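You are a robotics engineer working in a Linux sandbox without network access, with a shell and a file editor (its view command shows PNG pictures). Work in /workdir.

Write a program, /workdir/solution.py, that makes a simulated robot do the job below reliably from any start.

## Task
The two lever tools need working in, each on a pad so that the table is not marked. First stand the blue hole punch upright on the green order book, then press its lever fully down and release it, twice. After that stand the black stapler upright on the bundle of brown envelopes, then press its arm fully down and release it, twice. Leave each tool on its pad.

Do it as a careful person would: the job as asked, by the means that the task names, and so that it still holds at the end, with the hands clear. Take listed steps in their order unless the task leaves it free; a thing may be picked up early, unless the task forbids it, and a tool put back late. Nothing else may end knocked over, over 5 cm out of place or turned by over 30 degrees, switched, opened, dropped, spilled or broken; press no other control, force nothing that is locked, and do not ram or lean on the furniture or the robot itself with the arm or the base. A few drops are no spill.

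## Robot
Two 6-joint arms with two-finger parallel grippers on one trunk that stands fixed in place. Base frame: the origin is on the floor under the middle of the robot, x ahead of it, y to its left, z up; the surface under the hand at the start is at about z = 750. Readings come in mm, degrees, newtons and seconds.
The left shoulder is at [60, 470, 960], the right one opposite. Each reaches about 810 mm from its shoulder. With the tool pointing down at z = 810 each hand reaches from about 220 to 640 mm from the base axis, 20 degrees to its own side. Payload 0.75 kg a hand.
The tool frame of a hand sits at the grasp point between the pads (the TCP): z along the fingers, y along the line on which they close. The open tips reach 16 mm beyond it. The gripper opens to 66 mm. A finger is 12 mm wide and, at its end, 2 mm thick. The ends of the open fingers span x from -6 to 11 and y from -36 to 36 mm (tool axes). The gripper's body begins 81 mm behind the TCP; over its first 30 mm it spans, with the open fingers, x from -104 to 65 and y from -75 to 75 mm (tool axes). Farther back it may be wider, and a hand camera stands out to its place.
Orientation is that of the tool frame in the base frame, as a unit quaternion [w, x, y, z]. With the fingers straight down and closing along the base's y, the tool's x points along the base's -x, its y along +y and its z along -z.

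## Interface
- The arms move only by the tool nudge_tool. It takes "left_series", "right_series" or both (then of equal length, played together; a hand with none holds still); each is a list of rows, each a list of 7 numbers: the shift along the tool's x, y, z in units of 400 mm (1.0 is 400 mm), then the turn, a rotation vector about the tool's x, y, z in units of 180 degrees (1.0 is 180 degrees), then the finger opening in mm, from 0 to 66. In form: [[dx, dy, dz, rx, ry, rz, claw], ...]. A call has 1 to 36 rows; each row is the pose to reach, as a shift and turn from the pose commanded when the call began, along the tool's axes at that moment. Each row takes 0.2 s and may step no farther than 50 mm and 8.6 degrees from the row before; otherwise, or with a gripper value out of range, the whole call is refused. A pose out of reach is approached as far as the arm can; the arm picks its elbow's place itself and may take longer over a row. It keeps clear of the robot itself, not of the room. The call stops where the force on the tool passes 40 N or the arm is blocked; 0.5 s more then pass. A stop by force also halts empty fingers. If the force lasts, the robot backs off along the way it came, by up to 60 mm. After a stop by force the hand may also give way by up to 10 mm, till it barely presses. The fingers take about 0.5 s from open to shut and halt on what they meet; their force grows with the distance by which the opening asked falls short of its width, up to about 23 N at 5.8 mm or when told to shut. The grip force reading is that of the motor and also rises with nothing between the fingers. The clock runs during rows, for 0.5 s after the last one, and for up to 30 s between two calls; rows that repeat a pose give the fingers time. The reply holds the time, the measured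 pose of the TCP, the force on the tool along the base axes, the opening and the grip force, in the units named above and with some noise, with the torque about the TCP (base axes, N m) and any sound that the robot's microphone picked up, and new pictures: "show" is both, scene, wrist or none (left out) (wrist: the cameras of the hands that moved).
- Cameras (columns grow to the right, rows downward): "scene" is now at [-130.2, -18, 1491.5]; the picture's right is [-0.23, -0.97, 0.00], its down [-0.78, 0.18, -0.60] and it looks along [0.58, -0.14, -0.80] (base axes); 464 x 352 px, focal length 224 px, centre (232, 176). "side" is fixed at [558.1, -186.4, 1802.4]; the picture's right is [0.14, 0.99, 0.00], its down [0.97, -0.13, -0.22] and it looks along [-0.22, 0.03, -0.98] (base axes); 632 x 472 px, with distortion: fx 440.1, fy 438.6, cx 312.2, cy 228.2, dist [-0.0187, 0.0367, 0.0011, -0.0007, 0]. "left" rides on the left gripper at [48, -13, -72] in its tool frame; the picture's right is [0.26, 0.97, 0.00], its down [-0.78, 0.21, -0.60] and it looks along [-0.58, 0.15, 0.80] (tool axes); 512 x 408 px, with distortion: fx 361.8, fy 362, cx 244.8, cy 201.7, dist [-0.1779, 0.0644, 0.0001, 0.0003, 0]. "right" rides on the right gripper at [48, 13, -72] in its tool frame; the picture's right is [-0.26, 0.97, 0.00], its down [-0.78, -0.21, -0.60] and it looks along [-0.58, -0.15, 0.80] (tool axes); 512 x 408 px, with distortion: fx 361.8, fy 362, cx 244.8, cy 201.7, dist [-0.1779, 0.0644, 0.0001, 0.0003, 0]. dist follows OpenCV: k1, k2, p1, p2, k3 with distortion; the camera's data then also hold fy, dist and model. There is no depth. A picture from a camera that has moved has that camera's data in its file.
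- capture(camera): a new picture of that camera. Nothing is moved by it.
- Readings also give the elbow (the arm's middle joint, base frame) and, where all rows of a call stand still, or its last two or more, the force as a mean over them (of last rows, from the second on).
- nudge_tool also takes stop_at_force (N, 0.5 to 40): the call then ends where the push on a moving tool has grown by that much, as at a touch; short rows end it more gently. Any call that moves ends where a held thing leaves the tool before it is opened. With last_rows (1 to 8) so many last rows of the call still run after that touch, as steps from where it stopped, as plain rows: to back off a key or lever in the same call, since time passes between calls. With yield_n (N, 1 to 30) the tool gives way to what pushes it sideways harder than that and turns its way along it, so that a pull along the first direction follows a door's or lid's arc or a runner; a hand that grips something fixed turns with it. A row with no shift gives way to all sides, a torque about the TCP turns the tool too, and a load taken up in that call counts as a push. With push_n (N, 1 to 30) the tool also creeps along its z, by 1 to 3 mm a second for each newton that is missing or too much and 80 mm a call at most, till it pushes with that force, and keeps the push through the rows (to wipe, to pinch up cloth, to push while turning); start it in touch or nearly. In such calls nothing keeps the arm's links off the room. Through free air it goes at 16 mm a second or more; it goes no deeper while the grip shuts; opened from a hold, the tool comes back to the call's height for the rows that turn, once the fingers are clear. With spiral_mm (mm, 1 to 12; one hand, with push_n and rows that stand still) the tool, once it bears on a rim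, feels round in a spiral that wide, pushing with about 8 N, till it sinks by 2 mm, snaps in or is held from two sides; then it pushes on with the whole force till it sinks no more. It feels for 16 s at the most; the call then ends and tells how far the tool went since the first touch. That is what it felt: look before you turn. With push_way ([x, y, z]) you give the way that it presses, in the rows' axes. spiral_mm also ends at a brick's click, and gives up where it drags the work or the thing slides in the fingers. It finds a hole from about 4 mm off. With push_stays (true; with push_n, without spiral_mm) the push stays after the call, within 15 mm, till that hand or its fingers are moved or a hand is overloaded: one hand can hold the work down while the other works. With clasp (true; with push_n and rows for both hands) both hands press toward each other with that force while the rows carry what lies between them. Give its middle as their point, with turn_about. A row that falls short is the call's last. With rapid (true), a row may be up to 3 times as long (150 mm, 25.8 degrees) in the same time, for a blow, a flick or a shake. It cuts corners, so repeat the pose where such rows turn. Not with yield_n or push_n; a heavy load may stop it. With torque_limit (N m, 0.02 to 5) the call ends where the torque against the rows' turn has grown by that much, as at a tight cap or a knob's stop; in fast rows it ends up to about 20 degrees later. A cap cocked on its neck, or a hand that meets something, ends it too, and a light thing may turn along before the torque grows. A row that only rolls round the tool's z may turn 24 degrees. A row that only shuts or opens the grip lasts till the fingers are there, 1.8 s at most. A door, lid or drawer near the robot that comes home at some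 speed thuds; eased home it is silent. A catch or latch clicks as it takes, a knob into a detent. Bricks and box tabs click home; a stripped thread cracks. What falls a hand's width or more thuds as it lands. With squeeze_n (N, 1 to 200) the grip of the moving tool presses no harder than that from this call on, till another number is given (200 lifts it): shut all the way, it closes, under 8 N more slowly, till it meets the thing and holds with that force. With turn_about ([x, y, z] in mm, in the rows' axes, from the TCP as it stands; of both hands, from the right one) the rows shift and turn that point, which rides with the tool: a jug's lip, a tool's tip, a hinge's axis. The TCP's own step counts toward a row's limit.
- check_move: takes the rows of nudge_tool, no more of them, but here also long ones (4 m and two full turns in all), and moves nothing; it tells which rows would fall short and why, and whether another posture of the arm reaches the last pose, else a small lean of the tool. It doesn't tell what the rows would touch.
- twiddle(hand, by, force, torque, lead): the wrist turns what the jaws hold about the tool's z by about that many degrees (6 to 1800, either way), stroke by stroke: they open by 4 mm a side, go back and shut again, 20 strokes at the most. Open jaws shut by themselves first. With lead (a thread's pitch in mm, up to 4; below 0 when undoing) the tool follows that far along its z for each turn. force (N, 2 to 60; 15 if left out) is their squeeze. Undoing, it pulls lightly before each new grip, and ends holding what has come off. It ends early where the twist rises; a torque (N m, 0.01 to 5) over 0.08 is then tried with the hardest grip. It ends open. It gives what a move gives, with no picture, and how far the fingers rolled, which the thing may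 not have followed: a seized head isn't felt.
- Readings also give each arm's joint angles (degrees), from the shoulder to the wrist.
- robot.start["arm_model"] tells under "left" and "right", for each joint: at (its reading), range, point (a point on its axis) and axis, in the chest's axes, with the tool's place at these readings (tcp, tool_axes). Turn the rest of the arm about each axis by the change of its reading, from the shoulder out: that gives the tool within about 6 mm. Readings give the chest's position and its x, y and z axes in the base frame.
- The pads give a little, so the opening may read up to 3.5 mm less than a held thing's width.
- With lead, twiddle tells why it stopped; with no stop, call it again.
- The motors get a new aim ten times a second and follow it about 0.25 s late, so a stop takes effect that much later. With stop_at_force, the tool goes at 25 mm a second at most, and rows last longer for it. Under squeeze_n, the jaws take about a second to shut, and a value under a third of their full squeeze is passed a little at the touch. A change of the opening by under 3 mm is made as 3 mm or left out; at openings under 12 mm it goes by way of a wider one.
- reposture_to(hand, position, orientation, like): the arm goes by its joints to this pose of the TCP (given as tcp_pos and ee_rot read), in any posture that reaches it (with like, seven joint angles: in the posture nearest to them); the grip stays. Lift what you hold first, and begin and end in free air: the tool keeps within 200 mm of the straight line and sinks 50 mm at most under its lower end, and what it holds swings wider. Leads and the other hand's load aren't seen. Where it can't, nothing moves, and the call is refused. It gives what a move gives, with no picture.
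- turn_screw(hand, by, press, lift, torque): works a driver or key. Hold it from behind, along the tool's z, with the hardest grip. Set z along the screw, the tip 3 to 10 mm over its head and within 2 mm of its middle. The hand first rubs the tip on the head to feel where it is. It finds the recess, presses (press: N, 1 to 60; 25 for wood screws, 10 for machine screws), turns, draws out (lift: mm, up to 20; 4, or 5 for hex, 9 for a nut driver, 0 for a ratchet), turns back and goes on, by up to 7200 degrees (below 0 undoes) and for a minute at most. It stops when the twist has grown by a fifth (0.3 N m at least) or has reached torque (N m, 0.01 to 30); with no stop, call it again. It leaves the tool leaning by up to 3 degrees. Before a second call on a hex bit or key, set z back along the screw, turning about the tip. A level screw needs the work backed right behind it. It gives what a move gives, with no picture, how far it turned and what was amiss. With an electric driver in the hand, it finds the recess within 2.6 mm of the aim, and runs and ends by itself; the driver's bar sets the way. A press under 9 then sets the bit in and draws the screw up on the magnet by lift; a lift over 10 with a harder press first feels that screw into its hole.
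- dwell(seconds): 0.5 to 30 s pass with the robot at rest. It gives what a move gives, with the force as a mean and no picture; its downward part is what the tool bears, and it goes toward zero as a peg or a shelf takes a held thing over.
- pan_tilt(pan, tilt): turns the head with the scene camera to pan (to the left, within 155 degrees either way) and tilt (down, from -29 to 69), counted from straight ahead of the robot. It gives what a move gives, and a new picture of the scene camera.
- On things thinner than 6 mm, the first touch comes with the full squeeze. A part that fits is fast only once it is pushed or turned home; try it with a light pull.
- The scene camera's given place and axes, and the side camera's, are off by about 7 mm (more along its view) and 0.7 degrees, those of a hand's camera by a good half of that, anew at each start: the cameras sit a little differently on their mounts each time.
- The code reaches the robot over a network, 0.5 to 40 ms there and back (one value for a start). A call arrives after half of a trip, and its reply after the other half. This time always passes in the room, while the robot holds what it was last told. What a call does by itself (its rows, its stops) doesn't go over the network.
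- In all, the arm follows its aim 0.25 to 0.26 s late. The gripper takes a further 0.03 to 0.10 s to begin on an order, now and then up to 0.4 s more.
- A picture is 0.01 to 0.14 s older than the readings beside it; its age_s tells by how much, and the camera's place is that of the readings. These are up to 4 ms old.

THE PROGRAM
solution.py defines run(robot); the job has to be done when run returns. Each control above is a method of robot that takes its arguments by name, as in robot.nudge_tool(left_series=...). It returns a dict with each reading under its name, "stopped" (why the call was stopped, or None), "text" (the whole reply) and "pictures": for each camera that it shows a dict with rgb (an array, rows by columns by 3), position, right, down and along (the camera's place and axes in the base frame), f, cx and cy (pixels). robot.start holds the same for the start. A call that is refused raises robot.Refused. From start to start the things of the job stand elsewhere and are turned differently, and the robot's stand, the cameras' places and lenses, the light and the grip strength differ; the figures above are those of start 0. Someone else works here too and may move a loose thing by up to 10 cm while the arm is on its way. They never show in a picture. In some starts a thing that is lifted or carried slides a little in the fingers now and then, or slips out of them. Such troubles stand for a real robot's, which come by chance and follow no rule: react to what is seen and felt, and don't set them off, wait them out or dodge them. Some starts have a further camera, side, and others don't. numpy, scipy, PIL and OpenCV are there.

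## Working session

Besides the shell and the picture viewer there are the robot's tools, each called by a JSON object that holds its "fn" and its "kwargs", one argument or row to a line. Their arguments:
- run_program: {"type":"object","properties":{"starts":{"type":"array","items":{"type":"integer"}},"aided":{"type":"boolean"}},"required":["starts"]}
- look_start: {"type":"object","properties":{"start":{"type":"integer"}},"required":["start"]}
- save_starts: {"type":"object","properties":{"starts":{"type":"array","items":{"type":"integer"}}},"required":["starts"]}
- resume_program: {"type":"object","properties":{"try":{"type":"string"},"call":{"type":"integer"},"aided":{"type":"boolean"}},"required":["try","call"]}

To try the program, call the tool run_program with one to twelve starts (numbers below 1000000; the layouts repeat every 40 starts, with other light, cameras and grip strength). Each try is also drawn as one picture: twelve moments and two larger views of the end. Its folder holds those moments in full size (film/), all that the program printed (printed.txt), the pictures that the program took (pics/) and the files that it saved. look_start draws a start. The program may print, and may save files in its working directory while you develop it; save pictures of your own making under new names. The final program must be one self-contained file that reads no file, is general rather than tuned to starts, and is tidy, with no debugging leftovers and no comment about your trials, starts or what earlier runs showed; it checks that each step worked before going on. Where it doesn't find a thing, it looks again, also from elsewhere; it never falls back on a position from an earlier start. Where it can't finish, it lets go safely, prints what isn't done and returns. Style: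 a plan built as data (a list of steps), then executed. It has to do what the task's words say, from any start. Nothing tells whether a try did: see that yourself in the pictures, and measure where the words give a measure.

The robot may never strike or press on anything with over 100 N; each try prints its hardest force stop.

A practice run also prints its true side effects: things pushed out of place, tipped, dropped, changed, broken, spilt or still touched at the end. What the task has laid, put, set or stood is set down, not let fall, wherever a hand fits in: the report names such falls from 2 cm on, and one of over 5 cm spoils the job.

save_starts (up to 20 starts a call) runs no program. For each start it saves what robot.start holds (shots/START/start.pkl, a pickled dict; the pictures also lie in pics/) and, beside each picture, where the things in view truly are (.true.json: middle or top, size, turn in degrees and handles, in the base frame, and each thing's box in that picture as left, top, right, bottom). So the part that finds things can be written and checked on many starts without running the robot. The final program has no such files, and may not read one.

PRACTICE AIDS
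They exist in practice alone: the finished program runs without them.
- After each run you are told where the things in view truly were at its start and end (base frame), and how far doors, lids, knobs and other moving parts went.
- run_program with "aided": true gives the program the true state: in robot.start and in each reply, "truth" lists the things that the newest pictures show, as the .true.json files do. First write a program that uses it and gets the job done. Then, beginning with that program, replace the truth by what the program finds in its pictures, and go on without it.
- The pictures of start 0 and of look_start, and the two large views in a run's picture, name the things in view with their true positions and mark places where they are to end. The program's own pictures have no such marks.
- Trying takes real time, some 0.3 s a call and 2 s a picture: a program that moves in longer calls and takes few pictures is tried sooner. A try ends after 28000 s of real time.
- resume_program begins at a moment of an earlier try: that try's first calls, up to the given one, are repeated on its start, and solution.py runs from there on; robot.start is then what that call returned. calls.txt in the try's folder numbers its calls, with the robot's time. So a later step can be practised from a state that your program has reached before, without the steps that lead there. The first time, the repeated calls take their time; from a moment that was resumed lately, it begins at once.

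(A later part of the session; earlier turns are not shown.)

```bash
cd /workdir; cat src/f_motion.py src/g_job.py src/z_debug.py src/build.sh src/exp.sh
```

```text
# ---------------------------------------------------------------- moving an arm

class Arm:
    """One arm. Its joints are soft, so the pose that it is told (aim) leads the one that is wanted (goal)."""

    def __init__(self, robot, side):
        self.robot, self.side = robot, side
        self.opening, self.weight = 66, 0.0
        self.way = np.zeros(6)          # that each joint last went, -1 to 1
        self.read(robot.start)
        self.aim, self.goal = (self.p, self.R), self.q
        self.rest = postures(side, SHOULDERS[side] + [150, 0, 10], aimed(0, 90, 0))[0]

    def read(self, reply):
        w, *xyz = reply[self.side + "_ee_rot"]
        self.p, self.R = np.array(reply[self.side + "_tcp_pos"], float), Rotation.from_quat([*xyz, w]).as_matrix()
        self.q = np.delete(reply[self.side + "_joint angles"], 2) * MIRROR[self.side]
        self.width = reply[self.side + "_gripper_width"]
        self.push = reply[self.side + "_force"][2]
        if reply["stopped"]:
            self.aim, self.goal = (self.p, self.R), self.q
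            raise Setback(reply["stopped"])

    def call(self, control, **arguments):
        try:
            return getattr(self.robot, control)(**arguments)
        except self.robot.Refused as refusal:
            self.goal = self.q
            raise Setback(str(refusal)) from None

    @property
    def target(self):
        return forward(self.side, self.goal)[0]

    @property
    def miss(self):
        return self.p - self.target

    def at_rest(self):
        return np.abs(self.q - self.rest).max() < 6

    def lead(self, q):
        """Make a posture the goal; gives the angles that the joints have to be told for it."""
        self.way = np.clip(self.way + (q - self.goal) / 0.1, -1, 1)
        self.goal = q
        return q + trailing(self.side, q, self.way, self.weight)

    def glide(self, ps, Rs, openings=None):
        """Go through closely spaced tool poses."""
        path = follow(self.side, np.array(ps), np.array(Rs), self.goal)
        aims = [(*self.aim, self.opening)]
        for q, opening in zip(path, [self.opening] * len(path) if openings is None else openings):
            p, R, _, _ = forward(self.side, self.lead(q))
            aims += [(*pose, opening) for pose in zip(*straight(*aims[-1][:2], p, R, 32, 6.5))]
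        for first in range(1, len(aims), 30):
            p0, R0 = self.aim
            part = aims[first:first + 30]
            rows = [[*map(float, R0.T @ (p - p0) / 400), *map(float, to_rotvec(R0.T @ R) / math.pi), float(opening)]
                    for p, R, opening in part]
            reply = self.call("nudge_tool", **{self.side + "_series": rows + rows[-1:]})
            self.aim, self.opening = part[-1][:2], part[-1][2]
            self.read(reply)

    def move(self, p, R=None, step=20):
        """Go straight to a tool pose."""
        p0, R0, _, _ = forward(self.side, self.goal)
        self.glide(*straight(p0, R0, p, R0 if R is None else R, step, 5))

    def shift(self, by, step=20):
        self.move(self.target + by, step=step)

    def grip(self, opening):
        p, R, _, _ = forward(self.side, self.goal)
        self.glide([p] * 3, [R] * 3, [opening] * 3)

    def swing(self, q):
        """Go by the joints to a posture, in legs that stay close to the straight line."""
        path = np.linspace(self.q, q, 13)
        p = forward(self.side, path)[0]
        stray = np.linalg.norm(p - np.linspace(p[0], p[-1], len(p)), axis=1).max()
        if stray > 140 or p[:, 2].min() < min(p[0, 2], p[-1, 2]) - 30:
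            self.swing(path[6])
            return self.swing(q)
        told = np.clip(self.lead(q), JOINT_LOW - 1, JOINT_HIGH + 1)
        p, R, _, _ = forward(self.side, told)
        *xyz, w = map(float, Rotation.from_matrix(R).as_quat())
        reply = self.call("reposture_to", hand=self.side, position=[float(v) for v in p], orientation=[w, *xyz],
                          like=[float(angle) for angle in np.insert(told * MIRROR[self.side], 2, 0)])
        self.aim = (p, R)
        self.read(reply)

    def travel(self, q, room):
        """Take the empty hand to a posture by a free way."""
        last = self.q
        for posture in plan_travel(self.side, room, self.q, q):
            if np.abs(posture - last).max() > 0.01:
                self.swing(posture)
            last = posture

    def view(self):
        self.read(self.robot.dwell(seconds=0.5))
        return View(self.robot.capture(camera=self.side)["pictures"][self.side], (self.p, self.R), self.width)


# ---------------------------------------------------------------- the job

WORK_AREA = lattice((300, 520, 740), (-550, -330, -110, 110, 330, 550), (TABLE_Z,))
SURE = {PUNCH: 0.48, STAPLER: 0.48, BOOK: 0.5, ENVELOPES: 0.33}     # least match in the head's picture
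SURE_CLOSE_UP = 0.3


class Job:
    def __init__(self, robot):
        self.robot = robot
        self.arms = {side: Arm(robot, side) for side in SIDES}
        self.poses = {}             # where each thing is, as well as is known
        self.surveyed = {}          # where the head's camera last put it
        self.checked = set()        # the tools seen from close by to stand on their pads
        self.clutter = np.full(Room.SHAPE, 100 / Room.CLUTTER_HEIGHT)
        self.arm = self.arms["right"]

    # ------------------------------------------------------------ knowing the room

    def room(self, side, without=None):
        """The room for one arm, with the other at rest."""
        other = self.arms[SIDES[side == "left"]]
        solids = [thing.solid(pose) for thing, pose in self.poses.items() if thing is not without]
        return Room(self.clutter, solids + arm_bulk(other.side, other.rest))

    def rooms(self, without):
        return {side: self.room(side, without) for side in SIDES}

    def head_view(self, pan=0, tilt=45):
        view = View(self.robot.pan_tilt(pan=pan, tilt=tilt)["pictures"]["scene"])
        for arm in self.arms.values():
            for solid in arm_bulk(arm.side, arm.q):
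                view.hide(solid)
        return view

    def survey(self):
        """Find the four things and the clutter with the head's camera, from other angles where need be."""
        self.rest()
        found = {}
        for pan, tilt, aside in ((0, 45, 0), (25, 52, 50), (-25, 52, 50), (0, 36, 80)):
            for arm in self.arms.values():
                if aside:
                    arm.swing(arm.rest + [math.copysign(aside, SHOULDERS[arm.side][1]), -15, 0, 0, 0, 0])
            view = self.head_view(pan, tilt)
            for thing in THINGS:
                sighting = fit(view, thing, found[thing]) if thing in found else search(view, thing, WORK_AREA, 112)[0]
                print("   survey", thing.name, sighting.pose.round(), round(sighting.match, 2), round(sighting.seen, 2))
                if sighting.match > SURE[thing]:
                    found[thing] = sighting.pose
                    view.hide_thing(thing, sighting)
            if not aside:
                uv = view.project(Room.cells())
                other = (sample(view.wood, uv) < 0.5) & (sample(view.clear, uv) > 0)
                self.clutter = cv2.morphologyEx(other.astype(np.uint8), cv2.MORPH_OPEN, np.ones((4, 4), np.uint8))
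            if len(found) == len(THINGS):
                break
        for tool in TOOLS:
            if tool.thing in found and tool.pad in found:
                found[tool.thing] = self.on_its_support(view, tool, found[tool.thing], found[tool.pad])
        self.surveyed = found
        self.poses = {thing: pose.copy() for thing, pose in found.items()}
        self.checked.clear()

    @staticmethod
    def on_its_support(view, tool, pose, pad_pose):
        """The pose of a tool that was taken to stand on the table, raised along the line of sight if it is on its pad."""
        top = TABLE_Z + tool.pad.size[2]
        x, y, _ = view.ground(view.project(origin(pose)), top)
        within = np.abs(([x, y, top] - origin(pad_pose)) @ about(2, pad_pose[2]))[:2] < np.array(tool.pad.size[:2]) / 2
        return np.array([x, y, pose[2], top]) if within.all() else pose

    def need(self, *things):
        missing = [thing.name for thing in things if thing not in self.poses]
        if missing:
            raise Setback("can't find the " + " or the ".join(missing))

    def go(self, side, q):
        """Take one arm to a posture, with the other at rest."""
        for arm in self.arms.values():
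            if arm.side != side and not arm.at_rest():
                arm.travel(arm.rest, self.room(arm.side))
        self.arm = self.arms[side]
        self.arm.travel(q, self.room(side))

    def look(self, side, thing, distance, near, across=None):
        """Sight a thing with a hand's camera, from a second side if the first view is unclear."""
        pose, avoid = self.poses[thing], None
        for _ in range(2):
            station = plan_look(side, self.room(side), origin(pose) + 0.4 * thing.size[2] * UP, distance, near, across, avoid)
            if station.cost == np.inf:
                break
            self.go(side, station.q)
            if self.arm.opening != 66:
                self.arm.grip(66)
            view = self.arm.view()
            for radius in (48, 128):
                best, *others = search(view, thing, [origin(pose)], radius, tries=4)
                print("   look", thing.name, best.pose.round(), round(best.match, 2), [round(o.match, 2) for o in others], round(best.seen, 2))
                if best.match > SURE_CLOSE_UP + 0.1 * (radius > 100):
                    return view, best, others
            avoid = station.R @ CAMERAS[side][1]
        raise Setback("the %s isn't where it was" % thing.name)

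    # ------------------------------------------------------------ standing a tool on its pad

    def stand(self, tool):
        """Bring the tool onto the middle of its pad, and see from close by that it stands there."""
        self.need(tool.thing, tool.pad)
        for _ in range(4):
            if self.poses[tool.thing][3] > TABLE_Z + 1 and (tool in self.checked or self.inspect(tool)):
                return
            carry = self.prepare_grip(tool)
            self.take(carry)
            self.set_down(self.carry_over(carry))
        raise Setback("the %s doesn't get onto the %s" % (tool.thing.name, tool.pad.name))

    def choose_carry(self, tool, favourite=None):
        rooms = self.rooms(without=tool.thing)
        pose = self.poses[tool.thing]
        carry = plan_carry(tool, pose, pad_goals(tool, self.poses[tool.pad]), rooms, favourite)
        if carry is None or carry.cost > 4:
            detour = plan_stopover(tool, self.poses, rooms)
            if detour and (carry is None or detour.cost < carry.cost):
                return detour
        if carry is None:
            raise Setback("no way found to carry the " + tool.thing.name)
        return carry

    def prepare_grip(self, tool):
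        """Plan the carry, and sight the tool from close to where the hand will take it."""
        thing = tool.thing
        carry = self.choose_carry(tool)
        for _ in range(4):
            before, hold = self.poses[thing], carry.hold
            _, sighting, _ = self.look(hold.side, thing, 225, carry.q)
            pose = sighting.pose.copy()
            pose[:2] -= sighting.error[:2]
            moved = math.dist(pose[:2], before[:2]) > 32 or abs(wrap(pose[2] - before[2], 180)) > 15
            if not moved and tool.pad in self.surveyed and before[3] == TABLE_Z and thing in self.surveyed:
                self.poses[tool.pad][:2] = self.surveyed[tool.pad][:2] + 0.7 * (pose[:2] - self.surveyed[thing][:2])
            if moved:
                self.surveyed.pop(thing, None)
            self.poses[thing] = pose
            carry = self.choose_carry(tool, hold)
            print("   plan", carry.hold.side, round(carry.hold.grip.heading), round(carry.hold.grip.pitch), round(carry.hold.grip.roll), carry.goal.round(), round(carry.cost, 1), carry.q.round())
            if not moved and carry.hold.side == hold.side and np.abs(carry.q - self.arm.q).max() < 110:
                break
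        self.lean = sighting.error[2]
        return carry

    def take(self, carry):
        """Put the fingers round the tool and close them."""
        hold, tool = carry.hold, carry.hold.tool
        p, R = hold.grip.on(self.poses[tool.thing])
        way = p - np.outer((0, RUN_UP / 2, RUN_UP), R[:, 2])
        self.go(hold.side, follow(hold.side, way + 6 * UP, np.array([R] * 3), carry.q)[-1])
        arm = self.arm
        arm.opening = tool.opening
        arm.move(way[1] + 6 * UP - [*arm.lag[:2], 0], R, step=12)
        arm.reach(p, step=12)
        if math.dist(arm.p, p) > 4:
            arm.reach(p)
        print("   at grip", (arm.p - p).round(1), arm.lag.round(1))
        if math.dist(arm.p, p) > 10:
            raise Setback("the fingers don't get round the " + tool.thing.name)
        arm.grip(0)
        print("   closed", arm.width)
        if not tool.held_width[0] < arm.width < 45:
            raise Setback("the fingers missed the " + tool.thing.name)
        self.checked.discard(tool)

    def check_hold(self, tool):
        if not tool.held_width[0] < self.arm.width < tool.held_width[1]:
            raise Setback("the %s isn't properly in the fingers" % tool.thing.name)

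    def follow_carry(self, carry):
        """Play a carry's path. The hand trails less while the shoulder sinks than while it rises."""
        arm = self.arm
        sinking = np.gradient(follow(arm.side, carry.p, carry.R, arm.q)[:, 1]) > 0
        allowance = np.clip(-arm.lag[2], 12, 34) - 13 * np.convolve(sinking, [0.34, 0.33, 0.33])[:len(sinking)]
        arm.glide(carry.p + np.outer(allowance, UP), carry.R)
        print("   carried", (arm.p - carry.p[-1]).round(1), arm.lag.round(1), arm.width)
        self.check_hold(carry.hold.tool)

    def carry_over(self, carry):
        """Lift the tool and take it over its goal, following the pad if that has been moved meanwhile."""
        arm, hold, tool = self.arm, carry.hold, carry.hold.tool
        forward_first = draw_out(tool.thing, self.poses[tool.thing])
        if forward_first:
            arm.move(arm.p + 24 * UP, step=10)
            arm.shift([forward_first, 0, 0], step=10)
        arm.move(carry.p[0] + 22 * UP, step=12)
        print("   lifted", (arm.p - carry.p[0]).round(1), arm.lag.round(1), arm.width)
        if arm.p[2] < carry.p[0, 2] - 4:
            arm.shift((carry.p[0, 2] - arm.p[2]) * UP)
        self.check_hold(tool)
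        self.follow_carry(carry)
        if carry.goal[3] > TABLE_Z and self.pad_has_moved(hold):
            room = self.room(arm.side, without=tool.thing)
            onward = cheapest_carry([(hold, arm.q, carry.end, landing) for landing in
                                     landings(hold, room, pad_goals(tool, self.poses[tool.pad]))], {arm.side: room})
            if onward:
                carry = onward
                self.follow_carry(carry)
        return carry

    def pad_has_moved(self, hold):
        """Look at the pad past the held tool, and take up its new place if it has one."""
        pad = hold.tool.pad
        view = self.head_view()
        view.hide(carried(hold.load() * 1.15, self.arm.p, self.arm.R))
        view.hide(carried(hold.load(), self.arm.p + 45 * UP, self.arm.R))
        old = fit(view, pad, self.surveyed[pad])
        new = search(view, pad, [origin(self.surveyed[pad])], 120)[0]
        change = new.pose - self.surveyed[pad]
        change[2] = wrap(change[2], 180)
        print("   pad", change.round(), round(old.match, 2), round(new.match, 2), round(new.seen, 2))
        if new.match < 0.7 * SURE[pad] or (np.hypot(*change[:2]) < 15 and abs(change[2]) < 10):
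            return False
        if math.dist(old.pose[:2], self.surveyed[pad][:2]) < 10 and old.match > 0.8 * new.match:
            return False
        self.poses[pad] = self.poses[pad] + change
        self.surveyed[pad] = new.pose
        return True

    def set_down(self, carry):
        """Lower the tool till its support takes the weight, let go and back off."""
        arm, hold = self.arm, carry.hold
        p, R = hold.grip.on(carry.goal, carry.end[3])
        p[2] = carry.goal[2 + 1] - (R[2] @ hold.load().T).min()
        arm.move(np.r_[p[:2] - arm.lag[:2], p[2] + 19], step=10)
        arm.move(np.r_[p[:2] - arm.lag[:2], p[2] + 16], step=10)
        free = arm.lag[2]
        while arm.lag[2] < free + 5:
            print("      down", (arm.p - p).round(1), arm.lag.round(1), arm.push)
            if arm.p[2] < p[2] - 30:
                raise Setback("nothing is under the " + hold.tool.thing.name)
            arm.shift(-3 * UP)
            free = min(free, arm.lag[2])
        print("   set", (arm.p - p).round(1), arm.lag.round(1), arm.push, arm.width)
        self.check_hold(hold.tool)
        self.poses[hold.tool.thing] = carry.goal.copy()
        self.surveyed.pop(hold.tool.thing, None)
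        self.let_go(hold.tool.opening)

    def let_go(self, opening):
        arm = self.arm
        arm.grip(opening)
        arm.move(arm.p - RUN_UP * arm.R[:, 2] + 14 * UP, step=14)

    def inspect(self, tool):
        """Sight the tool and its pad in one picture; true if it stands well on the pad."""
        thing, pad = tool.thing, tool.pad
        side = self.arm.side
        view, sighting, others = self.look(side, thing, 320, self.arm.q, across=self.poses[thing][2] if thing is STAPLER else None)
        view.hide_thing(thing, sighting)
        under = search(view, pad, [origin(self.poses[pad])], 128, tries=4)[0]
        top = TABLE_Z + pad.size[2]
        pad_pose = under.pose.copy()
        pad_pose[:2] = view.ground(view.project(np.r_[pad_pose[:2], top], under.error), top, sighting.error)[:2]
        margin, off = pad_margin(tool, sighting.pose, pad_pose), math.dist(sighting.pose[:2], pad_pose[:2])
        print("   inspect", pad_pose.round(), round(under.match, 2), round(under.seen, 2), "margin", round(margin), "off", (sighting.pose - pad_pose).round())
        if under.match < 0.2:
            raise Setback("can't see the %s under the %s" % (pad.name, thing.name))
        self.poses[thing], self.poses[pad] = sighting.pose, pad_pose
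        if (margin > 3 and off < 25) or (margin > -8 and off < 8):
            self.checked.add(tool)
        return tool in self.checked

    # ------------------------------------------------------------ working a lever

    def press(self, tool):
        """Press the lever down to its stop and let it come back up."""
        self.stand(tool)
        thing = tool.thing
        rooms = self.rooms(without=thing)

        def best_station():
            return min((plan_press(tool, self.poses[thing], side, rooms[side], arm.q) for side, arm in self.arms.items()),
                       key=lambda station: station.cost + 1.5 * (station.side != self.arm.side))

        station = best_station()
        if station.cost == np.inf:
            raise Setback("the lever of the %s is out of reach" % thing.name)
        before = self.poses[thing]
        _, sighting, others = self.look(station.side, thing, 210, station.q)
        same_way = [s for s in [sighting] + others if abs(wrap(s.pose[2] - before[2])) < 30 and s.match > sighting.match - 0.1]
        sighting = (same_way or [sighting])[0]
        self.poses[thing] = sighting.pose - np.r_[sighting.error[:2], 0, 0]
        if math.dist(sighting.pose[:2], before[:2]) > 30 or not same_way:
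            self.checked.discard(tool)
            raise Setback("the %s has moved" % thing.name)
        station = plan_press(tool, self.poses[thing], station.side, rooms[station.side], station.q)
        way = station.p + np.outer((0, 20, 40), UP)
        self.go(station.side, follow(station.side, way, np.array([station.R] * 3), station.q)[-1])
        self.stroke(tool, station)

    def stroke(self, tool, station):
        arm = self.arm
        arm.grip(tool.press_opening)
        for height in (22, 16):
            arm.move(np.r_[station.p[:2] - arm.lag[:2], station.p[2] + height], station.R)
        stroke = about(2, self.poses[tool.thing][2]) @ tool.stroke
        start, way, full = arm.aim[0], give(arm.side, arm.q), -stroke[2]
        free, idle, touch, stalls, sunk = arm.lag[2], arm.push, arm.p[2], 0, 0
        while stalls < 2 and arm.push < min(idle + 26, 33) and sunk < full + 12 and touch > station.p[2] - 16:
            sunk, bearing, z = touch - arm.p[2], arm.lag[2] - free, arm.p[2]
            if bearing < 1.2:
                free, touch, sunk, bearing = min(free, arm.lag[2]), z, 0, 0
            aim = start + stroke * min(sunk / full, 1) - way * bearing
            arm.move(np.r_[aim[:2], arm.aim[0][2] - 3])
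            stalls = stalls + 1 if z - arm.p[2] < 0.8 and sunk > 0.65 * full else 0
            print("      press", (arm.p - station.p).round(1), arm.lag.round(1), arm.push, round(sunk, 1))
        sunk, bearing = touch - arm.p[2], arm.lag[2] - free
        print("   pressed", round(sunk, 1), round(bearing, 1), arm.push, stalls, round(touch - station.p[2], 1))
        arm.move(start + 10 * UP, step=12)
        arm.shift(30 * UP)
        if not (0.65 * full < sunk < full + 12 and bearing > 6):
            raise Setback("the lever of the %s went %d mm, not %d" % (tool.thing.name, sunk, full))

    # ------------------------------------------------------------ ending

    def rest(self):
        """Take both hands clear of the table."""
        for arm in sorted(self.arms.values(), key=lambda a: a is not self.arm):
            if not arm.at_rest():
                arm.travel(arm.rest, self.room(arm.side))

    def confirm(self):
        """With the hands clear, see that both tools are still on their pads."""
        self.survey()
        for tool in TOOLS:
            self.need(tool.thing, tool.pad)
            if pad_margin(tool, self.poses[tool.thing], self.poses[tool.pad]) < -8:
                self.stand(tool)
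        self.rest()

    def recover(self):
        """Put down whatever is held, and get the hand clear."""
        arm = self.arm
        if arm.opening == 0 and arm.width > 4:
            for _ in range(40):
                if arm.lag[2] > 2:
                    break
                arm.shift(-4 * UP)
        self.let_go(66)


PLAN = [
    ("find the tools and the pads", Job.survey),
    ("stand the hole punch on the order book", Job.stand, PUNCH_TOOL),
    ("press the hole punch a first time", Job.press, PUNCH_TOOL),
    ("press the hole punch a second time", Job.press, PUNCH_TOOL),
    ("stand the stapler on the envelopes", Job.stand, STAPLER_TOOL),
    ("press the stapler a first time", Job.press, STAPLER_TOOL),
    ("press the stapler a second time", Job.press, STAPLER_TOOL),
    ("see that each tool is left on its pad", Job.confirm),
]


def run(robot):
    job = Job(robot)
    for what, action, *arguments in PLAN:
        for attempt in range(4):
            try:
                if attempt:
                    job.survey()
                action(job, *arguments)
                print("done:", what)
                break
            except Setback as setback:
                print("setback (%s): %s" % (what, setback))
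                job.recover()
        else:
            print("not done:", what)
            return


# ---- development recorder
import pickle as _pickle, traceback as _tb, builtins as _b, time as _time
np.set_printoptions(suppress=True, linewidth=200, legacy='1.25')
_run = run
_lines = []
def print(*a):
    s = ' '.join(str(x) for x in a)
    _lines.append(s)
    if not s.startswith(('   ', 'done')): _b.print(s[:200])
class _Rec:
    def __init__(s, robot):
        s._r = robot; s.Refused = robot.Refused; s.start = robot.start; s.log = [('start', {}, robot.start)]
    def __getattr__(s, name):
        def call(**kw):
            try: rep = getattr(s._r, name)(**kw)
            except s.Refused as e:
                s.log.append((name, kw, str(e))); print('   REFUSED', name, e); raise
            s.log.append((name, kw, rep))
            heard = [l for l in rep['text'].split('\n') if l.startswith('heard')]
            if heard or rep['stopped']: print('   !! call', len(s.log) - 1, name, rep.get('clock'), heard, rep['stopped'] or '')
            if rep.get('pictures'):
                print('   PIC call', len(s.log) - 1, rep.get('clock', ''), list(rep['pictures']), ' | '.join('%s %s %d t%s' % (t['name'][:4], ','.join('%d' % v for v in t['centre']), t['yaw'], t.get('tilt')) for t in rep.get('truth') or [] if t['name'] in [x.name for x in THINGS]))
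            return rep
        return call
def run(robot):
    rec = _Rec(robot); t = _time.process_time()
    try: _run(rec)
    except Exception: print('CRASH'); _lines.append(_tb.format_exc()); _b.print(_tb.format_exc()[-500:])
    finally:
        _pickle.dump(rec.log, open('log.pkl', 'wb'))
        _lines.append('cpu %.0f' % (_time.process_time() - t))
        open('debug.txt', 'w').write('\n'.join(_lines) + '\n')
cd /workdir/src; cat a_geo.py b_things.py c_vision.py d_arm.py e_plan.py f_motion.py g_job.py > ../dev/core.py
cat ../dev/core.py z_debug.py > ../solution.py; python -c "import sys; sys.path.insert(0,'/workdir'); import solution"
cd /workdir/src; sh build.sh; cat ../dev/core.py $1 z_debug.py > ../solution.py
```

```bash
cd /workdir; ls; ls runs | tail -50; ls dev; cat dev/tp.py; cat src/x_exp.py
```

```text
dev
pics
runs
shots
solution.py
src
start0
003_start2
004_start3
005_start3
006_start40
006_start41
006_start42
006_start43
006_start44
006_start45
006_start46
006_start47
006_start48
006_start49
006_start50
006_start57
007_start3
008_start0
008_start1
008_start10
008_start11
008_start17
008_start2
008_start4
008_start5
008_start6
008_start7
008_start8
008_start9
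009_start1
009_start4
009_start7
009_start8
010_start0
010_start10
010_start12
010_start13
010_start14
010_start15
010_start16
010_start2
__pycache__
core.py
crops.py
data.py
fit0.py
force.py
force2.py
inhand.py
kin.py
lag2.py
lag3.py
lagfit.py
m1.png
m2.png
mont.py
mot.py
rect.py
shape.py
shapes.json
stiff.py
t1.py
t2.py
t3.py
t4.py
t5.py
t6.py
t7.py
t8.py
t9.py
tp.py
tr.py
tr2.py
tv.py
v.py
v2.py
vis.py
z.py
from tv import *
def layout(s):
    T={}
    for f in glob.glob(f'/workdir/shots/{s}/pics/*.true.json'):
        for t in json.load(open(f))['things']: T[t['name']]=t
    return {th:tpose(T[th.name]) for th in THINGS}
def rooms(P,tool):
    out={}
    for side in SIDES:
        o=SIDES[side=='left']; q=postures(o,SHOULDERS[o]+[150,0,10],aimed(0,90,0))[0]
        out[side]=Room(np.zeros(Room.SHAPE),[placed(np.vstack(t.parts),P[t]) for t in THINGS if t is not tool.thing]+arm_bulk(o,q))
    return out
if __name__=='__main__':
  rng=np.random.default_rng(int(sys.argv[1])); jit=float(sys.argv[2])
  for s in range(40):
    P=layout(s); out=f'{s:2d}'
    for t in P: P[t][:2]+=rng.uniform(-jit,jit,2)
    for tool in (PUNCH_TOOL,STAPLER_TOOL):
        pp=P[tool.pad]; t0=time.time()
        Rm=rooms(P,tool); c=plan_carry(tool,P[tool.thing],pad_goals(tool,pp),Rm)
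        if not c or c.cost>3.3:
            c2=plan_stopover(tool,P,Rm)
            if c2 and (not c or c2.cost<c.cost): print('   stopover',tool.thing.name,c and round(c.cost,1),round(c2.cost,1),c2.hold.side,P[tool.thing],c2.goal); P[tool.thing]=c2.goal; c=plan_carry(tool,P[tool.thing],pad_goals(tool,pp),Rm)
        if not c: out+=' | NONE'+' '*60; continue
        h=c.hold; J=follow(h.side,c.p,c.R,c.q); lo=carried(h.load(),c.p,c.R)[...,2].min()-750
        out+=f" | {h.side[0]} p{h.grip.pitch:.0f} h{h.grip.heading:3.0f} r{h.grip.roll:4.0f} c{c.cost:.1f} m{pad_margin(tool,c.goal,pp):3.0f} h{lo:.0f} {c.q[2]:3.0f} {J[-1][2]:3.0f} e{c.end[3]:.0f} {time.time()-t0:.1f}"
        P[tool.thing]=c.goal
        try:
            p,R,q=plan_press(tool,c.goal,h.side,Rm[h.side],J[-1]); out+=f" P{-math.degrees(math.asin(R[2,2])):.0f} {wrap(math.degrees(math.atan2(R[1,1],R[0,1]))-90-c.goal[2],180):3.0f} {q[2]:.0f}"
        except Setback as e: out+=' NOPRESS'
    print(out)

def take(job, carry):
    hold, tool = carry.hold, carry.hold.tool
    p, R = hold.grip.on(job.poses[tool.thing])
    way = p - np.outer((0, RUN_UP / 2, RUN_UP), R[:, 2])
    job.go(hold.side, follow(hold.side, way, np.array([R] * 3), carry.q)[-1])
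    arm = job.arm
    print('   pre', arm.miss.round(1))
    arm.grip(tool.opening)
    job.robot.capture(camera=arm.side)
    arm.move(p, R, step=12)
    print('   at', arm.miss.round(1))
    arm.grip(0)
    print('   closed', arm.width, arm.miss.round(1))
    job.robot.capture(camera=arm.side)
    arm.weight = tool.weight
def wander(job, tool):
    carry = job.prepare_grip(tool)
    take(job, carry)
    arm = job.arm
    lift = 20 * UP * (tool is STAPLER_TOOL)
    arm.move(carry.p[0] + lift, step=10)
    print('   lifted', arm.width, arm.miss.round(1))
    job.robot.capture(camera=arm.side)
    n = len(carry.p); cuts = np.linspace(0, n, 4).astype(int)
    for back in (0, 1, 0):
        P, R = (carry.p[::-1], carry.R[::-1]) if back else (carry.p, carry.R)
        for a, b in zip(cuts, cuts[1:]):
            arm.glide(P[a:b] + lift, R[a:b])
            print('   leg', arm.width, arm.miss.round(1))
            job.robot.capture(camera=arm.side)
    for k in range(int((22 + lift[2] + 10) / 4)):
        arm.shift(-4 * UP); print('      down', arm.miss.round(1), arm.push)
    arm.weight = 0
    job.poses[tool.thing] = carry.goal
    arm.grip(tool.opening); arm.move(arm.p - RUN_UP * arm.R[:, 2], step=14)
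def recover(job):
    job.robot.capture(camera=job.arm.side); job.robot.capture(camera='scene')
    job.arm.weight = 0; job.arm.grip(66); job.arm.move(job.arm.p - RUN_UP * job.arm.R[:, 2] + 20 * UP)
def run(robot):
    job = Job(robot); job.survey()
    for tool in (STAPLER_TOOL, PUNCH_TOOL):
        try: wander(job, tool)
        except Setback as e:
            print('setback', tool.thing.name, str(e)[:70]); recover(job)
    job.rest(); robot.capture(camera='scene')
```

View /workdir/start0/pics/000_scene.png

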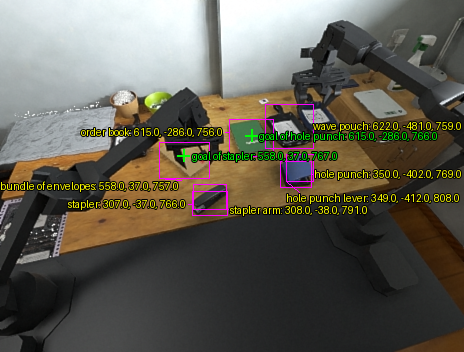

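```bash
cd /workdir; cat runs/008_start1/debug.txt | cut -c1-170 | head -150
```

```text
   PIC call 5 7.9 ['scene'] hole 284,-199,769 144 t0 | orde 616,-172,756 80 t0 | stap 455,76,766 79 t0 | bund 602,127,757 -110 t0
   survey hole punch [ 287. -209.  144.  750.] 0.63 0.9
   survey stapler [457.  68.  80. 750.] 0.83 1.0
   survey order book [ 610. -177.   81.  750.] 0.78 1.0
   survey bundle of envelopes [598. 116.  70. 750.] 0.54 1.0
done: find the tools and the pads
   PIC call 9  ['right'] hole 284,-199,769 144 t0 | orde 616,-172,756 80 t0 | stap 455,76,766 79 t0 | bund 602,127,757 -110 t0
   look hole punch [ 278. -196.  144.  750.] 0.69 [0.41, 0.4, 0.34] 0.94
   plan right 90 54 90 [ 603. -168.  261.  763.] 1.5 [ 52.  42.  81.  -1.  93. -91.]
   at grip [-2.1 -1.8 -4. ] [ -4.6  -6.5 -19.2]
   closed 26.9
   lifted [-3.3 -3.8 -2. ] [ -3.3  -3.8 -24. ] 9.0
   carried [-3.1 -0.8  1.1] [-3.1 -0.8 -9.9] 9.0
   PIC call 20 39.4 ['scene'] hole 599,-149,807 -100 t2 | orde 616,-172,756 80 t0 | stap 455,76,766 79 t0 | bund 602,127,757 -110 t0
   pad [64. -8.  3.  0.] 0.0 0.0 0.24
      down [ 0.3 -0.1  2.1] [ -5.   -3.6 -13.9] 4.3
      down [1.1 0.1 0.6] [ -4.2  -3.4 -12.4] 6.2
      down [1.9 0.2 0. ] [ -3.4  -3.3 -10. ] 6.4
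   set [ 2.6  0.5 -0.5] [-2.7 -3.  -7.5] 10.3 9.0
   PIC call 31  ['right'] hole 604,-147,782 -99 t0 | orde 616,-172,756 80 t0 | stap 455,76,766 79 t0 | bund 602,127,757 -110 t0
   look hole punch [ 618. -163. -102.  763.] 0.81 [0.38, 0.38, 0.18] 0.93
   inspect [ 628. -182.   77.  750.] 0.89 0.77 margin 3 off [ -10.   19. -179.   13.]
   PIC call 34  ['right'] hole 604,-147,782 -99 t0 | orde 616,-172,756 80 t0 | stap 455,76,766 79 t0 | bund 602,127,757 -110 t0
   look hole punch [ 616. -161. -102.  763.] 0.89 [0.4, 0.39, 0.36] 0.78
   plan right 90 16 90 [ 628. -182.  257.  763.] 0.3 [  47.   52.   82. -100.   56. -138.]
   at grip [-0.6 -0.2 -0.7] [-3.7 -3.3 -7.2]
   closed 8.9
   lifted [ -5.4  -4.7 -18.2] [ -5.4  -4.7 -40.2] 8.9
   carried [-4.  -1.   4.6] [ -4.   -1.  -16.4] 8.9
   PIC call 42 67.0 ['scene'] hole 616,-170,814 -99 t1 | orde 616,-172,756 80 t0 | stap 455,76,766 79 t0 | bund 602,127,757 -110 t0
   pad [104. -16.   3.   0.] -0.0 0.0 0.37
      down [-0.2 -0.3  0.3] [ -5.7  -3.1 -15.7] 4.4
      down [ 0.2 -0.1 -2.9] [ -5.3  -2.9 -15.9] 4.6
      down [ 0.2  0.  -3.9] [ -5.3  -2.8 -13.9] 5.2
      down [ 0.7  0.  -4.1] [ -4.8  -2.8 -11.1] 6.4
   set [ 1.8  0.3 -4.5] [-3.7 -2.5 -8.5] 8.0 8.9
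   PIC call 55  ['right'] hole 621,-167,782 -98 t0 | orde 616,-172,756 80 t0 | stap 455,76,766 79 t0 | bund 602,127,757 -110 t0
   look hole punch [ 631. -180. -101.  763.] 0.71 [0.44, 0.32, 0.25] 0.96
   inspect [ 625. -179.   77.  750.] 0.89 0.75 margin 19 off [   6.   -1. -178.   13.]
done: stand the hole punch on the order book
   PIC call 58  ['right'] hole 621,-167,782 -98 t0 | orde 616,-172,756 80 t0 | stap 455,76,766 79 t0 | bund 602,127,757 -110 t0
   look hole punch [ 621. -167. -101.  763.] 0.8 [0.38, 0.32, 0.28] 0.82
      press [ 0.2 -0.4  9.5] [-1.8 -0.4 -3.5] 5.7 0
      press [ 0.4 -0.2  5.7] [-1.6 -0.2 -4.3] 5.4 0
      press [0.7 0.1 4.5] [-1.3  0.1 -2.5] 7.1 0
      press [-0.5  0.2  1.1] [-1.5  0.4 -2.9] 8.2 1.2
      press [-1.7  0.4 -2.2] [-1.6  0.3 -3.2] 8.3 4.6
      press [-0.2  0.6 -0.8] [-2.2  0.6  1.2] 6.9 0
      press [ 0.3  0.8 -0.9] [-0.7  1.8  4.1] 10.8 -1.4
      press [-0.4  1.2 -3.5] [-0.5  2.7  4.5] 12.0 -1.3
      press [-0.5  1.3 -4.8] [0.4 2.7 6.2] 12.4 1.3
      press [-1.8  1.4 -8.3] [0.1 3.  5.7] 12.8 2.6
      press [ -2.5   1.6 -10.9] [0.6 2.8 6.1] 13.2 6.1
      press [ -3.3   1.6 -14. ] [0.8 2.7 6. ] 14.1 8.7
   !! call 76 nudge_tool 103.5 ['heard: thud'] 
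      press [ -3.5   1.6 -14.9] [1.8 2.5 8.1] 13.9 11.8
      press [ -3.4   1.6 -15. ] [ 2.8  2.8 11. ] 17.9 12.7
      press [ -3.3   1.6 -15.1] [ 3.7  3.3 13.9] 18.2 12.8
   pressed 12.9 18.2 18.2 2 -2.2
done: press the hole punch a first time
   PIC call 85  ['right'] hole 622,-167,782 -98 t0 | orde 616,-172,756 80 t0 | stap 455,76,766 79 t0 | bund 602,127,757 -110 t0
   look hole punch [ 623. -168. -100.  763.] 0.7 [0.46, 0.38, 0.37] 0.92
      press [1.4 0.2 6.2] [-3.3 -1.4 -6.8] 3.2 0
      press [1.8 0.7 4.1] [-2.9 -0.9 -5.9] 4.7 0
      press [2.9 1.  3.2] [-1.8 -0.6 -3.8] 5.5 0
      press [ 1.6  1.4 -0.7] [-1.9  0.3 -4.7] 7.4 0.9
      press [ 1.6  1.4 -2. ] [-0.7 -0.1 -3. ] 8.4 4.8
      press [ 0.6  1.5 -5. ] [-0.8  0.2 -3. ] 9.6 6.1
      press [-0.5  1.6 -7.2] [-0.8  0.1 -2.2] 10.3 9.1
      press [-1.1  2.  -9.5] [-0.3  0.5 -1.5] 10.5 11.3
      press [ -1.9   2.1 -12.2] [-0.1  0.5 -1.2] 11.6 13.6
      press [ -2.5   2.5 -14.2] [ 0.4  0.8 -0.2] 11.2 16.3
   !! call 101 nudge_tool 129.6 ['heard: thud'] 
      press [ -2.7   2.3 -15.6] [1.3 0.6 1.4] 12.4 18.3
      press [ -2.6   2.3 -15.6] [1.9 0.9 4.4] 13.9 19.7
      press [ -2.5   2.3 -15.7] [2.8 1.4 7.3] 14.4 19.7
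   pressed 19.8 14.1 14.4 2 4.1
done: press the hole punch a second time
   PIC call 112  ['left'] hole 622,-167,782 -98 t0 | orde 617,-172,756 80 t0 | stap 455,76,766 79 t0 | bund 602,127,757 -110 t0
   look stapler [452.  79.  80. 750.] 0.76 [0.41, 0.13, 0.05] 0.72
   plan left 180 40 0 [595. 124.  93. 764.] 2.4 [-30.  47.  86. -67.  51. 117.]
   at grip [ 0.9  0.6 -0.2] [-3.4  4.  -6.6]
   closed 34.9
   lifted [-5.4  4.6 -9.1] [ -5.4   4.6 -31.1] 34.9
   carried [-5.6  2.   5.5] [ -5.6   2.  -13.5] 34.9
   PIC call 121 158.2 ['scene'] hole 622,-167,782 -98 t0 | orde 617,-172,756 80 t0 | stap 593,123,809 91 t2 | bund 602,127,757 -110 t0
   pad [-1. -1. -0.  0.] 0.46 0.47 0.64
      down [ 1.3 -0.3  2.8] [ -5.6   2.6 -13.2] 3.8
      down [ 1.4 -0.   0. ] [ -5.5   2.9 -13. ] 3.7
      down [ 1.9 -0.5 -0.1] [ -5.    2.4 -10.1] 3.6
   set [ 2.4 -0.8 -0.9] [-4.5  2.1 -7.9] 6.3 34.9
   PIC call 132  ['left'] hole 622,-167,782 -98 t0 | orde 617,-172,756 80 t0 | stap 601,120,780 91 t0 | bund 602,127,757 -110 t0
   look stapler [608. 120.  92. 764.] 0.76 [0.76, 0.43, 0.14] 1.0
   inspect [605. 128.  70. 750.] 0.59 0.82 margin 10 off [ 3. -8. 21. 14.]
done: stand the stapler on the envelopes
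   PIC call 135  ['left'] hole 622,-167,782 -98 t0 | orde 617,-172,756 80 t0 | stap 601,120,780 91 t0 | bund 602,127,757 -110 t0
   look stapler [601. 116.  92. 764.] 0.7 [0.45, 0.14, 0.12] 0.95
      press [-0.2 -0.5  3.7] [-5.3  1.1 -9.3] 4.5 0
      press [ 0.2 -0.8  1.1] [-4.9  0.8 -8.9] 5.1 0
      press [ 1.3 -1.2  0.8] [-3.5  0.9 -6.2] 5.3 2.6
      press [ 2.2 -1.9  0.2] [-1.8 -0.1 -3.8] 5.8 2.9
      press [ 2.1 -2.3 -1.1] [-1.2 -0.7 -2.1] 6.3 3.5
      press [ 2.3 -2.3 -3.2] [-0.5 -0.6 -1.2] 6.5 4.8
      press [ 2.2 -1.8 -4.4] [-0.4  0.3  0.6] 7.6 6.9
      press [ 2.5 -2.2 -6.4] [ 0.4 -0.   1.6] 7.6 8.1
      press [ 2.6 -2.3 -8.1] [0.8 0.3 2.9] 7.8 10.1
      press [  2.4  -2.6 -10.2] [1.  0.3 3.8] 8.1 11.8
      press [  2.4  -3.  -12.6] [1.2 0.3 4.4] 9.1 13.9
      press [  2.8  -3.7 -13.6] [ 1.8 -0.5  6.4] 9.8 16.3
      press [  3.5  -4.2 -13.7] [ 3.  -1.3  9.3] 9.8 17.3
      press [  3.8  -4.9 -13.9] [ 4.2 -2.4 12.1] 11.0 17.4
   pressed 17.6 22.2 11.0 2 3.7
done: press the stapler a first time
   PIC call 160  ['left'] hole 622,-167,782 -98 t0 | orde 617,-172,756 80 t0 | stap 600,121,780 91 t0 | bund 602,127,757 -110 t0
   look stapler [601. 116.  92. 764.] 0.65 [0.38, 0.24, 0.15] 0.86
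      press [ 1.4 -0.7  5.3] [-4.6  0.5 -7.7] 4.4 0
      press [ 2.  -0.8  2.9] [-3.2  0.  -7.1] 4.9 0.2
      press [ 2.2 -0.8  1.3] [-2.9  0.6 -5.7] 5.4 2.6
      press [ 2.4 -1.3 -0.5] [-2.3  0.4 -4.5] 6.7 4.2
      press [ 3.  -1.7 -1.3] [-1.3  0.3 -2.3] 7.6 6.0
      press [ 3.1 -1.8 -2.6] [-0.6  0.1 -0.6] 6.6 6.8
      press [ 3.  -1.6 -4.8] [-0.2  0.4  0.2] 8.5 8.1
      press [ 3.  -1.7 -7.9] [-0.   0.8  0.1] 8.5 10.3
      press [  3.   -2.1 -10.5] [-0.1  1.3  0.5] 8.3 13.4
      press [  3.5  -2.5 -12. ] [0.5 1.  2. ] 8.0 16.0
   !! call 175 nudge_tool 217.1 ['heard: thud'] 
      press [  3.7  -3.4 -13.5] [ 1.2 -0.2  3.5] 8.5 17.5
      press [  4.3  -3.9 -13.9] [ 2.2 -0.9  6.1] 9.7 19.0
      press [  4.6  -4.2 -14. ] [ 3.2 -1.6  9. ] 10.1 19.4
   pressed 19.5 19.5 10.1 2 5.5
done: press the stapler a second time
   PIC call 183 227.8 ['scene'] hole 622,-167,782 -98 t0 | orde 617,-172,756 80 t0 | stap 600,121,780 91 t0 | bund 602,127,757 -110 t0
   survey hole punch [ 644. -179.  -96.  750.] 0.72 1.0
   survey stapler [612. 117.  92. 750.] 0.77 1.0
   survey order book [ 619. -179.   80.  750.] 0.76 0.8
   survey bundle of envelopes [599. 116.  70. 750.] 0.57 0.8
done: see that each tool is left on its pad
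cpu 20
```

```bash
cd /workdir; cat runs/010_start12/debug.txt | cut -c1-170 | head -90; cat dev/tv.py; cat dev/inhand.py; cat dev/mont.py
```

```text
   PIC call 5 7.9 ['scene'] hole 283,-181,769 168 t0 | orde 569,-56,756 -7 t0 | stap 339,171,766 103 t0 | bund 624,189,757 170 t0
   survey hole punch [ 284. -179.  167.  750.] 0.77 0.89
   survey stapler [345. 177. 103. 750.] 0.86 1.0
   survey order book [573. -54.  -8. 750.] 0.87 1.0
   survey bundle of envelopes [625. 190. 170. 750.] 0.74 1.0
   PIC call 9  ['left'] hole 283,-181,769 168 t0 | orde 569,-56,756 -7 t0 | stap 339,171,766 103 t0 | bund 624,189,757 170 t0
   look stapler [341. 170. 106. 750.] 0.64 [0.43, 0.11, 0.05] 0.75
   plan left 180 60 0 [623. 185. 170. 764.] 0.7 [-39.  21. 127. -67.  18.  98.]
   pre [-0.9  0.9 -0.9]
   PIC call 13  ['left'] hole 283,-181,769 168 t0 | orde 569,-56,756 -7 t0 | stap 339,171,766 103 t0 | bund 624,189,757 170 t0
   at [-1.2 -0.9 -0.5]
   closed 32.3 [-0.5 -1.8 -0.3]
   PIC call 16  ['left'] hole 283,-181,769 168 t0 | orde 569,-56,756 -7 t0 | stap 340,171,766 103 t1 | bund 624,189,757 170 t0
   lifted 32.3 [-1.3 -1.9  2.6]
   PIC call 18  ['left'] hole 283,-181,769 168 t0 | orde 569,-56,756 -7 t0 | stap 340,167,826 103 t1 | bund 624,189,757 170 t0
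   leg 32.3 [ 0.6 -0.  -0.3]
   PIC call 20  ['left'] hole 283,-181,769 168 t0 | orde 569,-56,756 -7 t0 | stap 423,171,825 121 t2 | bund 624,189,757 170 t0
   leg 32.3 [-0.8  2.2 -0.3]
   PIC call 22  ['left'] hole 283,-181,769 168 t0 | orde 569,-56,756 -7 t0 | stap 515,176,826 142 t3 | bund 624,189,757 170 t0
   leg 32.3 [ 0.4 -1.   0. ]
   PIC call 24  ['left'] hole 283,-181,769 168 t0 | orde 569,-56,756 -7 t0 | stap 623,177,826 166 t4 | bund 624,189,757 170 t0
   leg 32.3 [-0.7 -1.5  1.5]
   PIC call 26  ['left'] hole 283,-181,769 168 t0 | orde 569,-56,756 -7 t0 | stap 541,172,828 148 t4 | bund 624,189,757 170 t0
   leg 32.3 [-0.  -1.1  2.1]
   PIC call 28  ['left'] hole 283,-181,769 168 t0 | orde 569,-56,756 -7 t0 | stap 449,171,828 127 t3 | bund 624,189,757 170 t0
   leg 32.3 [-0.1  0.1  0.2]
   PIC call 30  ['left'] hole 283,-181,769 168 t0 | orde 569,-56,756 -7 t0 | stap 341,169,824 103 t2 | bund 624,189,757 170 t0
   leg 32.3 [ 2.8 -0.7  0.3]
   PIC call 32  ['left'] hole 283,-181,769 168 t0 | orde 569,-56,756 -7 t0 | stap 425,171,826 121 t2 | bund 624,189,757 170 t0
   leg 32.3 [-0.7 -0.3 -1.2]
   PIC call 34  ['left'] hole 283,-181,769 168 t0 | orde 569,-56,756 -7 t0 | stap 515,173,825 141 t4 | bund 624,189,757 170 t0
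   leg 32.7 [ 0.7  1.2 -2.8]
   PIC call 36  ['left'] hole 283,-181,769 168 t0 | orde 569,-56,756 -7 t0 | stap 624,179,824 166 t5 | bund 624,189,757 170 t0
      down [ 0.   1.7 -6.1] 0.9
      down [ 0.5  1.3 -3.2] 3.2
      down [ 0.2  1.6 -2.8] 3.7
      down [-0.3  1.8 -2.5] 2.3
      down [-0.7  2.1 -3.1] 3.0
      down [-0.7  2.3 -2.4] 2.1
      down [-0.4  2.  -1. ] 3.0
      down [-0.3  2.  -1.3] 2.7
      down [-0.5  1.8 -1.2] 3.4
      down [-0.5  2.3 -1.9] 3.5
      down [0.1 2.  1.1] 4.8
      down [0.9 1.7 3.1] 6.3
      down [1.6 1.5 5.5] 7.8
   PIC call 56  ['left'] hole 283,-181,769 168 t0 | orde 569,-56,756 -7 t0 | stap 622,179,780 165 t0 | bund 624,189,757 170 t0
   look hole punch [ 295. -188.  170.  750.] 0.7 [0.38, 0.35, 0.29] 0.81
   plan left 111 24 -85 [581. -60. 172. 763.] 2.4 [ -66.   50.   84. -147.   23.   69.]
   pre [-0.6  0.7  0.1]
   PIC call 61  ['left'] hole 283,-181,769 168 t0 | orde 569,-56,756 -7 t0 | stap 622,179,780 165 t0 | bund 624,189,757 170 t0
   at [ 0.6 -1.5  1. ]
   closed 10.9 [-1.  -6.8  8.9]
   PIC call 64  ['left'] hole 283,-181,771 168 t2 | orde 569,-56,756 -7 t0 | stap 622,179,780 165 t0 | bund 624,189,757 170 t0
   lifted 8.9 [-2.8  0.1 -1.6]
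   PIC call 66  ['left'] hole 283,-166,811 169 t12 | orde 569,-56,756 -7 t0 | stap 622,179,780 165 t0 | bund 624,189,757 170 t0
   leg 8.9 [ 0.4  0.1 -2.7]
   PIC call 68  ['left'] hole 374,-132,805 170 t8 | orde 569,-56,756 -7 t0 | stap 622,179,780 165 t0 | bund 624,189,757 170 t0
   leg 8.9 [-1.1  0.7 -1.2]
   PIC call 70  ['left'] hole 473,-90,803 171 t5 | orde 569,-56,756 -7 t0 | stap 622,179,780 165 t0 | bund 624,189,757 170 t0
   leg 8.9 [-0.8  0.9 -2.3]
   PIC call 72  ['left'] hole 574,-49,800 172 t4 | orde 569,-56,756 -7 t0 | stap 622,179,780 165 t0 | bund 624,189,757 170 t0
   !! call 73 nudge_tool 91.4 [] stopped in row 5 (left hand): the force on the tool passed its limit at 40 N (the readings are from after the stop); the commanded pose i
setback hole punch stopped in row 5 (left hand): the force on the tool passed its limit a
   PIC call 74  ['left'] hole 558,-51,786 173 t3 | orde 569,-56,756 -7 t0 | stap 622,179,780 165 t0 | bund 624,189,757 170 t0
   PIC call 75  ['scene'] hole 558,-51,786 173 t3 | orde 569,-56,756 -7 t0 | stap 622,179,780 165 t0 | bund 624,189,757 170 t0
   PIC call 80  ['scene'] hole 553,-4,782 -177 t0 | orde 569,-56,756 -7 t0 | stap 622,179,780 165 t0 | bund 624,189,757 170 t0
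cpu 9
import sys,pickle,glob,time,json; sys.path.insert(0,'/workdir/dev')
from core import *
from mont import mont
from kin import from_quat
np.set_printoptions(suppress=True,linewidth=200,precision=1)
BY={t.name:t for t in THINGS}
def tpose(t): return np.array([*t['centre'][:2],t['yaw'],t['foot_top_z'][0] if 'foot_top_z' in t else 750.])
def surveys():
    for f in sorted(glob.glob('/workdir/runs/006_*/log.pkl')):
        L=dict(pickle.load(open(f,'rb'))); T={t['name']:t for t in L['top']['truth']}; T.update({t['name']:t for t in L['survey']['truth']})
        yield f.split('/')[3][9:],View(L['survey']['pictures']['scene']),T
def items(name,old=True):
    for f in sorted(glob.glob('/workdir/runs/006_*/log.pkl'))+(['/workdir/runs/003_start2/log.pkl'] if old else []):
        last=None
        for tag,r in pickle.load(open(f,'rb')):
            if 'clock' in r: last=r
            if tag.startswith(name) and 'taken' in r:
                side=list(r['pictures'])[0]; T={t['name']:t for t in r['truth']}; t=T.get(name) or r['all'][name]
                v=View(r['pictures'][side],(np.array(last[side+'_tcp_pos']),from_quat(last[side+'_ee_rot']))); v.hand=True
                yield f.split('/')[3][9:],side,v,np.array([*t['centre'][:2],t['yaw'],750.])
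def draw(v,items,k=2,crop=200,img=None,text=None):
    src=(255*(v.rgb[...,::-1]/255)**.75) if img is None else np.repeat(img[...,None]*255,3,2)
    im=cv2.resize((src*(.6+.4*v.clear[...,None])).astype(np.uint8),None,fx=k,fy=k,interpolation=cv2.INTER_CUBIC); U=[]
    for thing,pose,d in items:
        X,n=outline(v,thing,pose,d); uv=(v.project(placed(X,pose),d)+.5)*k-.5; U.append(uv)
        for u in np.clip(uv,-1e4,1e4): cv2.circle(im,(int(round(u[0])),int(round(u[1]))),1,(255,0,255),-1)
    if crop:
        U=np.clip(np.vstack(U),0,im.shape[1::-1]); c=(U.min(0)+U.max(0))/2; h=int((U.max(0)-U.min(0)).max()/2+25); im=cv2.getRectSubPix(im,(2*h,2*h),(float(c[0]),float(c[1])))
        im=cv2.resize(im,(crop,crop),interpolation=cv2.INTER_AREA)
    im=im[::-1,::-1].copy() if v.doubt[3]>.02 else im
    if text: cv2.putText(im,text,(3,14),0,.45,(0,255,255),1)
    return im
def err(s,pose,th): return np.r_[s.pose[:2]-pose[:2],wrap(s.pose[2]-pose[2],th.symmetry)]
if __name__=='__main__':
    C=lattice((300,520,740),(-440,-220,0,220,440),(750,))
    for s,v,T in surveys():
        out=''
        for th in THINGS:
            t0=time.time(); S=search(v,th,C,112); pose=tpose(T[th.name])
            far=[x.match for x in S if math.dist(x.pose[:2],S[0].pose[:2])>50]; oth=[x.match for x in S if math.dist(x.pose[:2],S[0].pose[:2])<50 and abs(wrap(x.pose[2]-S[0].pose[2],th.symmetry))>30]
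            out+=f" | {str(err(S[0],pose,th).round()):17s} {S[0].match:.2f} o{max(oth+[0]):.2f} f{max(far+[0]):.2f}"
        print(s,out,f'{time.time()-t0:.1f}')
import sys,pickle
from core import *
np.set_printoptions(suppress=True,precision=0,linewidth=200)
def dump(path):
    L=pickle.load(open(path,'rb')); last=None; out=[]
    for i,(n,kw,r) in enumerate(L):
        if isinstance(r,str): continue
        if 'clock' in r: last=r
        if r['stopped']: print('  STOP',i,r['stopped'][:60],r['left_force'],r['right_force'])
        if n=='capture' and kw['camera']!='scene':
            s=kw['camera']; w=last[s+'_gripper_width']
            if w>45: continue
            nm='stapler' if w>31 else 'hole punch'
            t=[t for t in r['truth'] if t['name']==nm]
            if not t: print('  ',i,'not in view',w); continue
            t=t[0]; p=np.array(last[s+'_tcp_pos']); ww,*v=last[s+'_ee_rot']; R=Rotation.from_quat([*v,ww]).as_matrix()
            print('  ',i,last['clock'],nm[:4],'w',w,'z',t['centre'][2],'tilt',t.get('tilt'),'in hand',R.T@(t['centre']-p),'F',last[s+'_force'])
for s in sys.argv[2:]:
    print('start',s); dump(f'../runs/{sys.argv[1]}_start{s}/log.pkl')
import sys,pickle,numpy as np,cv2
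def mont(ims,cols,scale=1):
    h=max(i.shape[0] for i in ims); w=max(i.shape[1] for i in ims)
    rows=(len(ims)+cols-1)//cols
    M=np.zeros((rows*h,cols*w,3),np.uint8)
    for k,i in enumerate(ims):
        r,c=divmod(k,cols); M[r*h:r*h+i.shape[0],c*w:c*w+i.shape[1]]=i
    if scale!=1: M=cv2.resize(M,None,fx=scale,fy=scale,interpolation=cv2.INTER_AREA if scale<1 else cv2.INTER_CUBIC)
    return M
if __name__=='__main__':
    cam=sys.argv[1]; a,b=int(sys.argv[2]),int(sys.argv[3])
    ims=[]
    for s in range(a,b):
        d=pickle.load(open(f'shots/{s}/start.pkl','rb'))
        if cam not in d['pictures']: continue
        im=d['pictures'][cam]['rgb'][:,:,::-1].copy()
        cv2.putText(im,str(s),(5,20),0,0.7,(0,255,255),2); ims.append(im)
    cv2.imwrite(sys.argv[4],mont(ims,int(sys.argv[5])))
```

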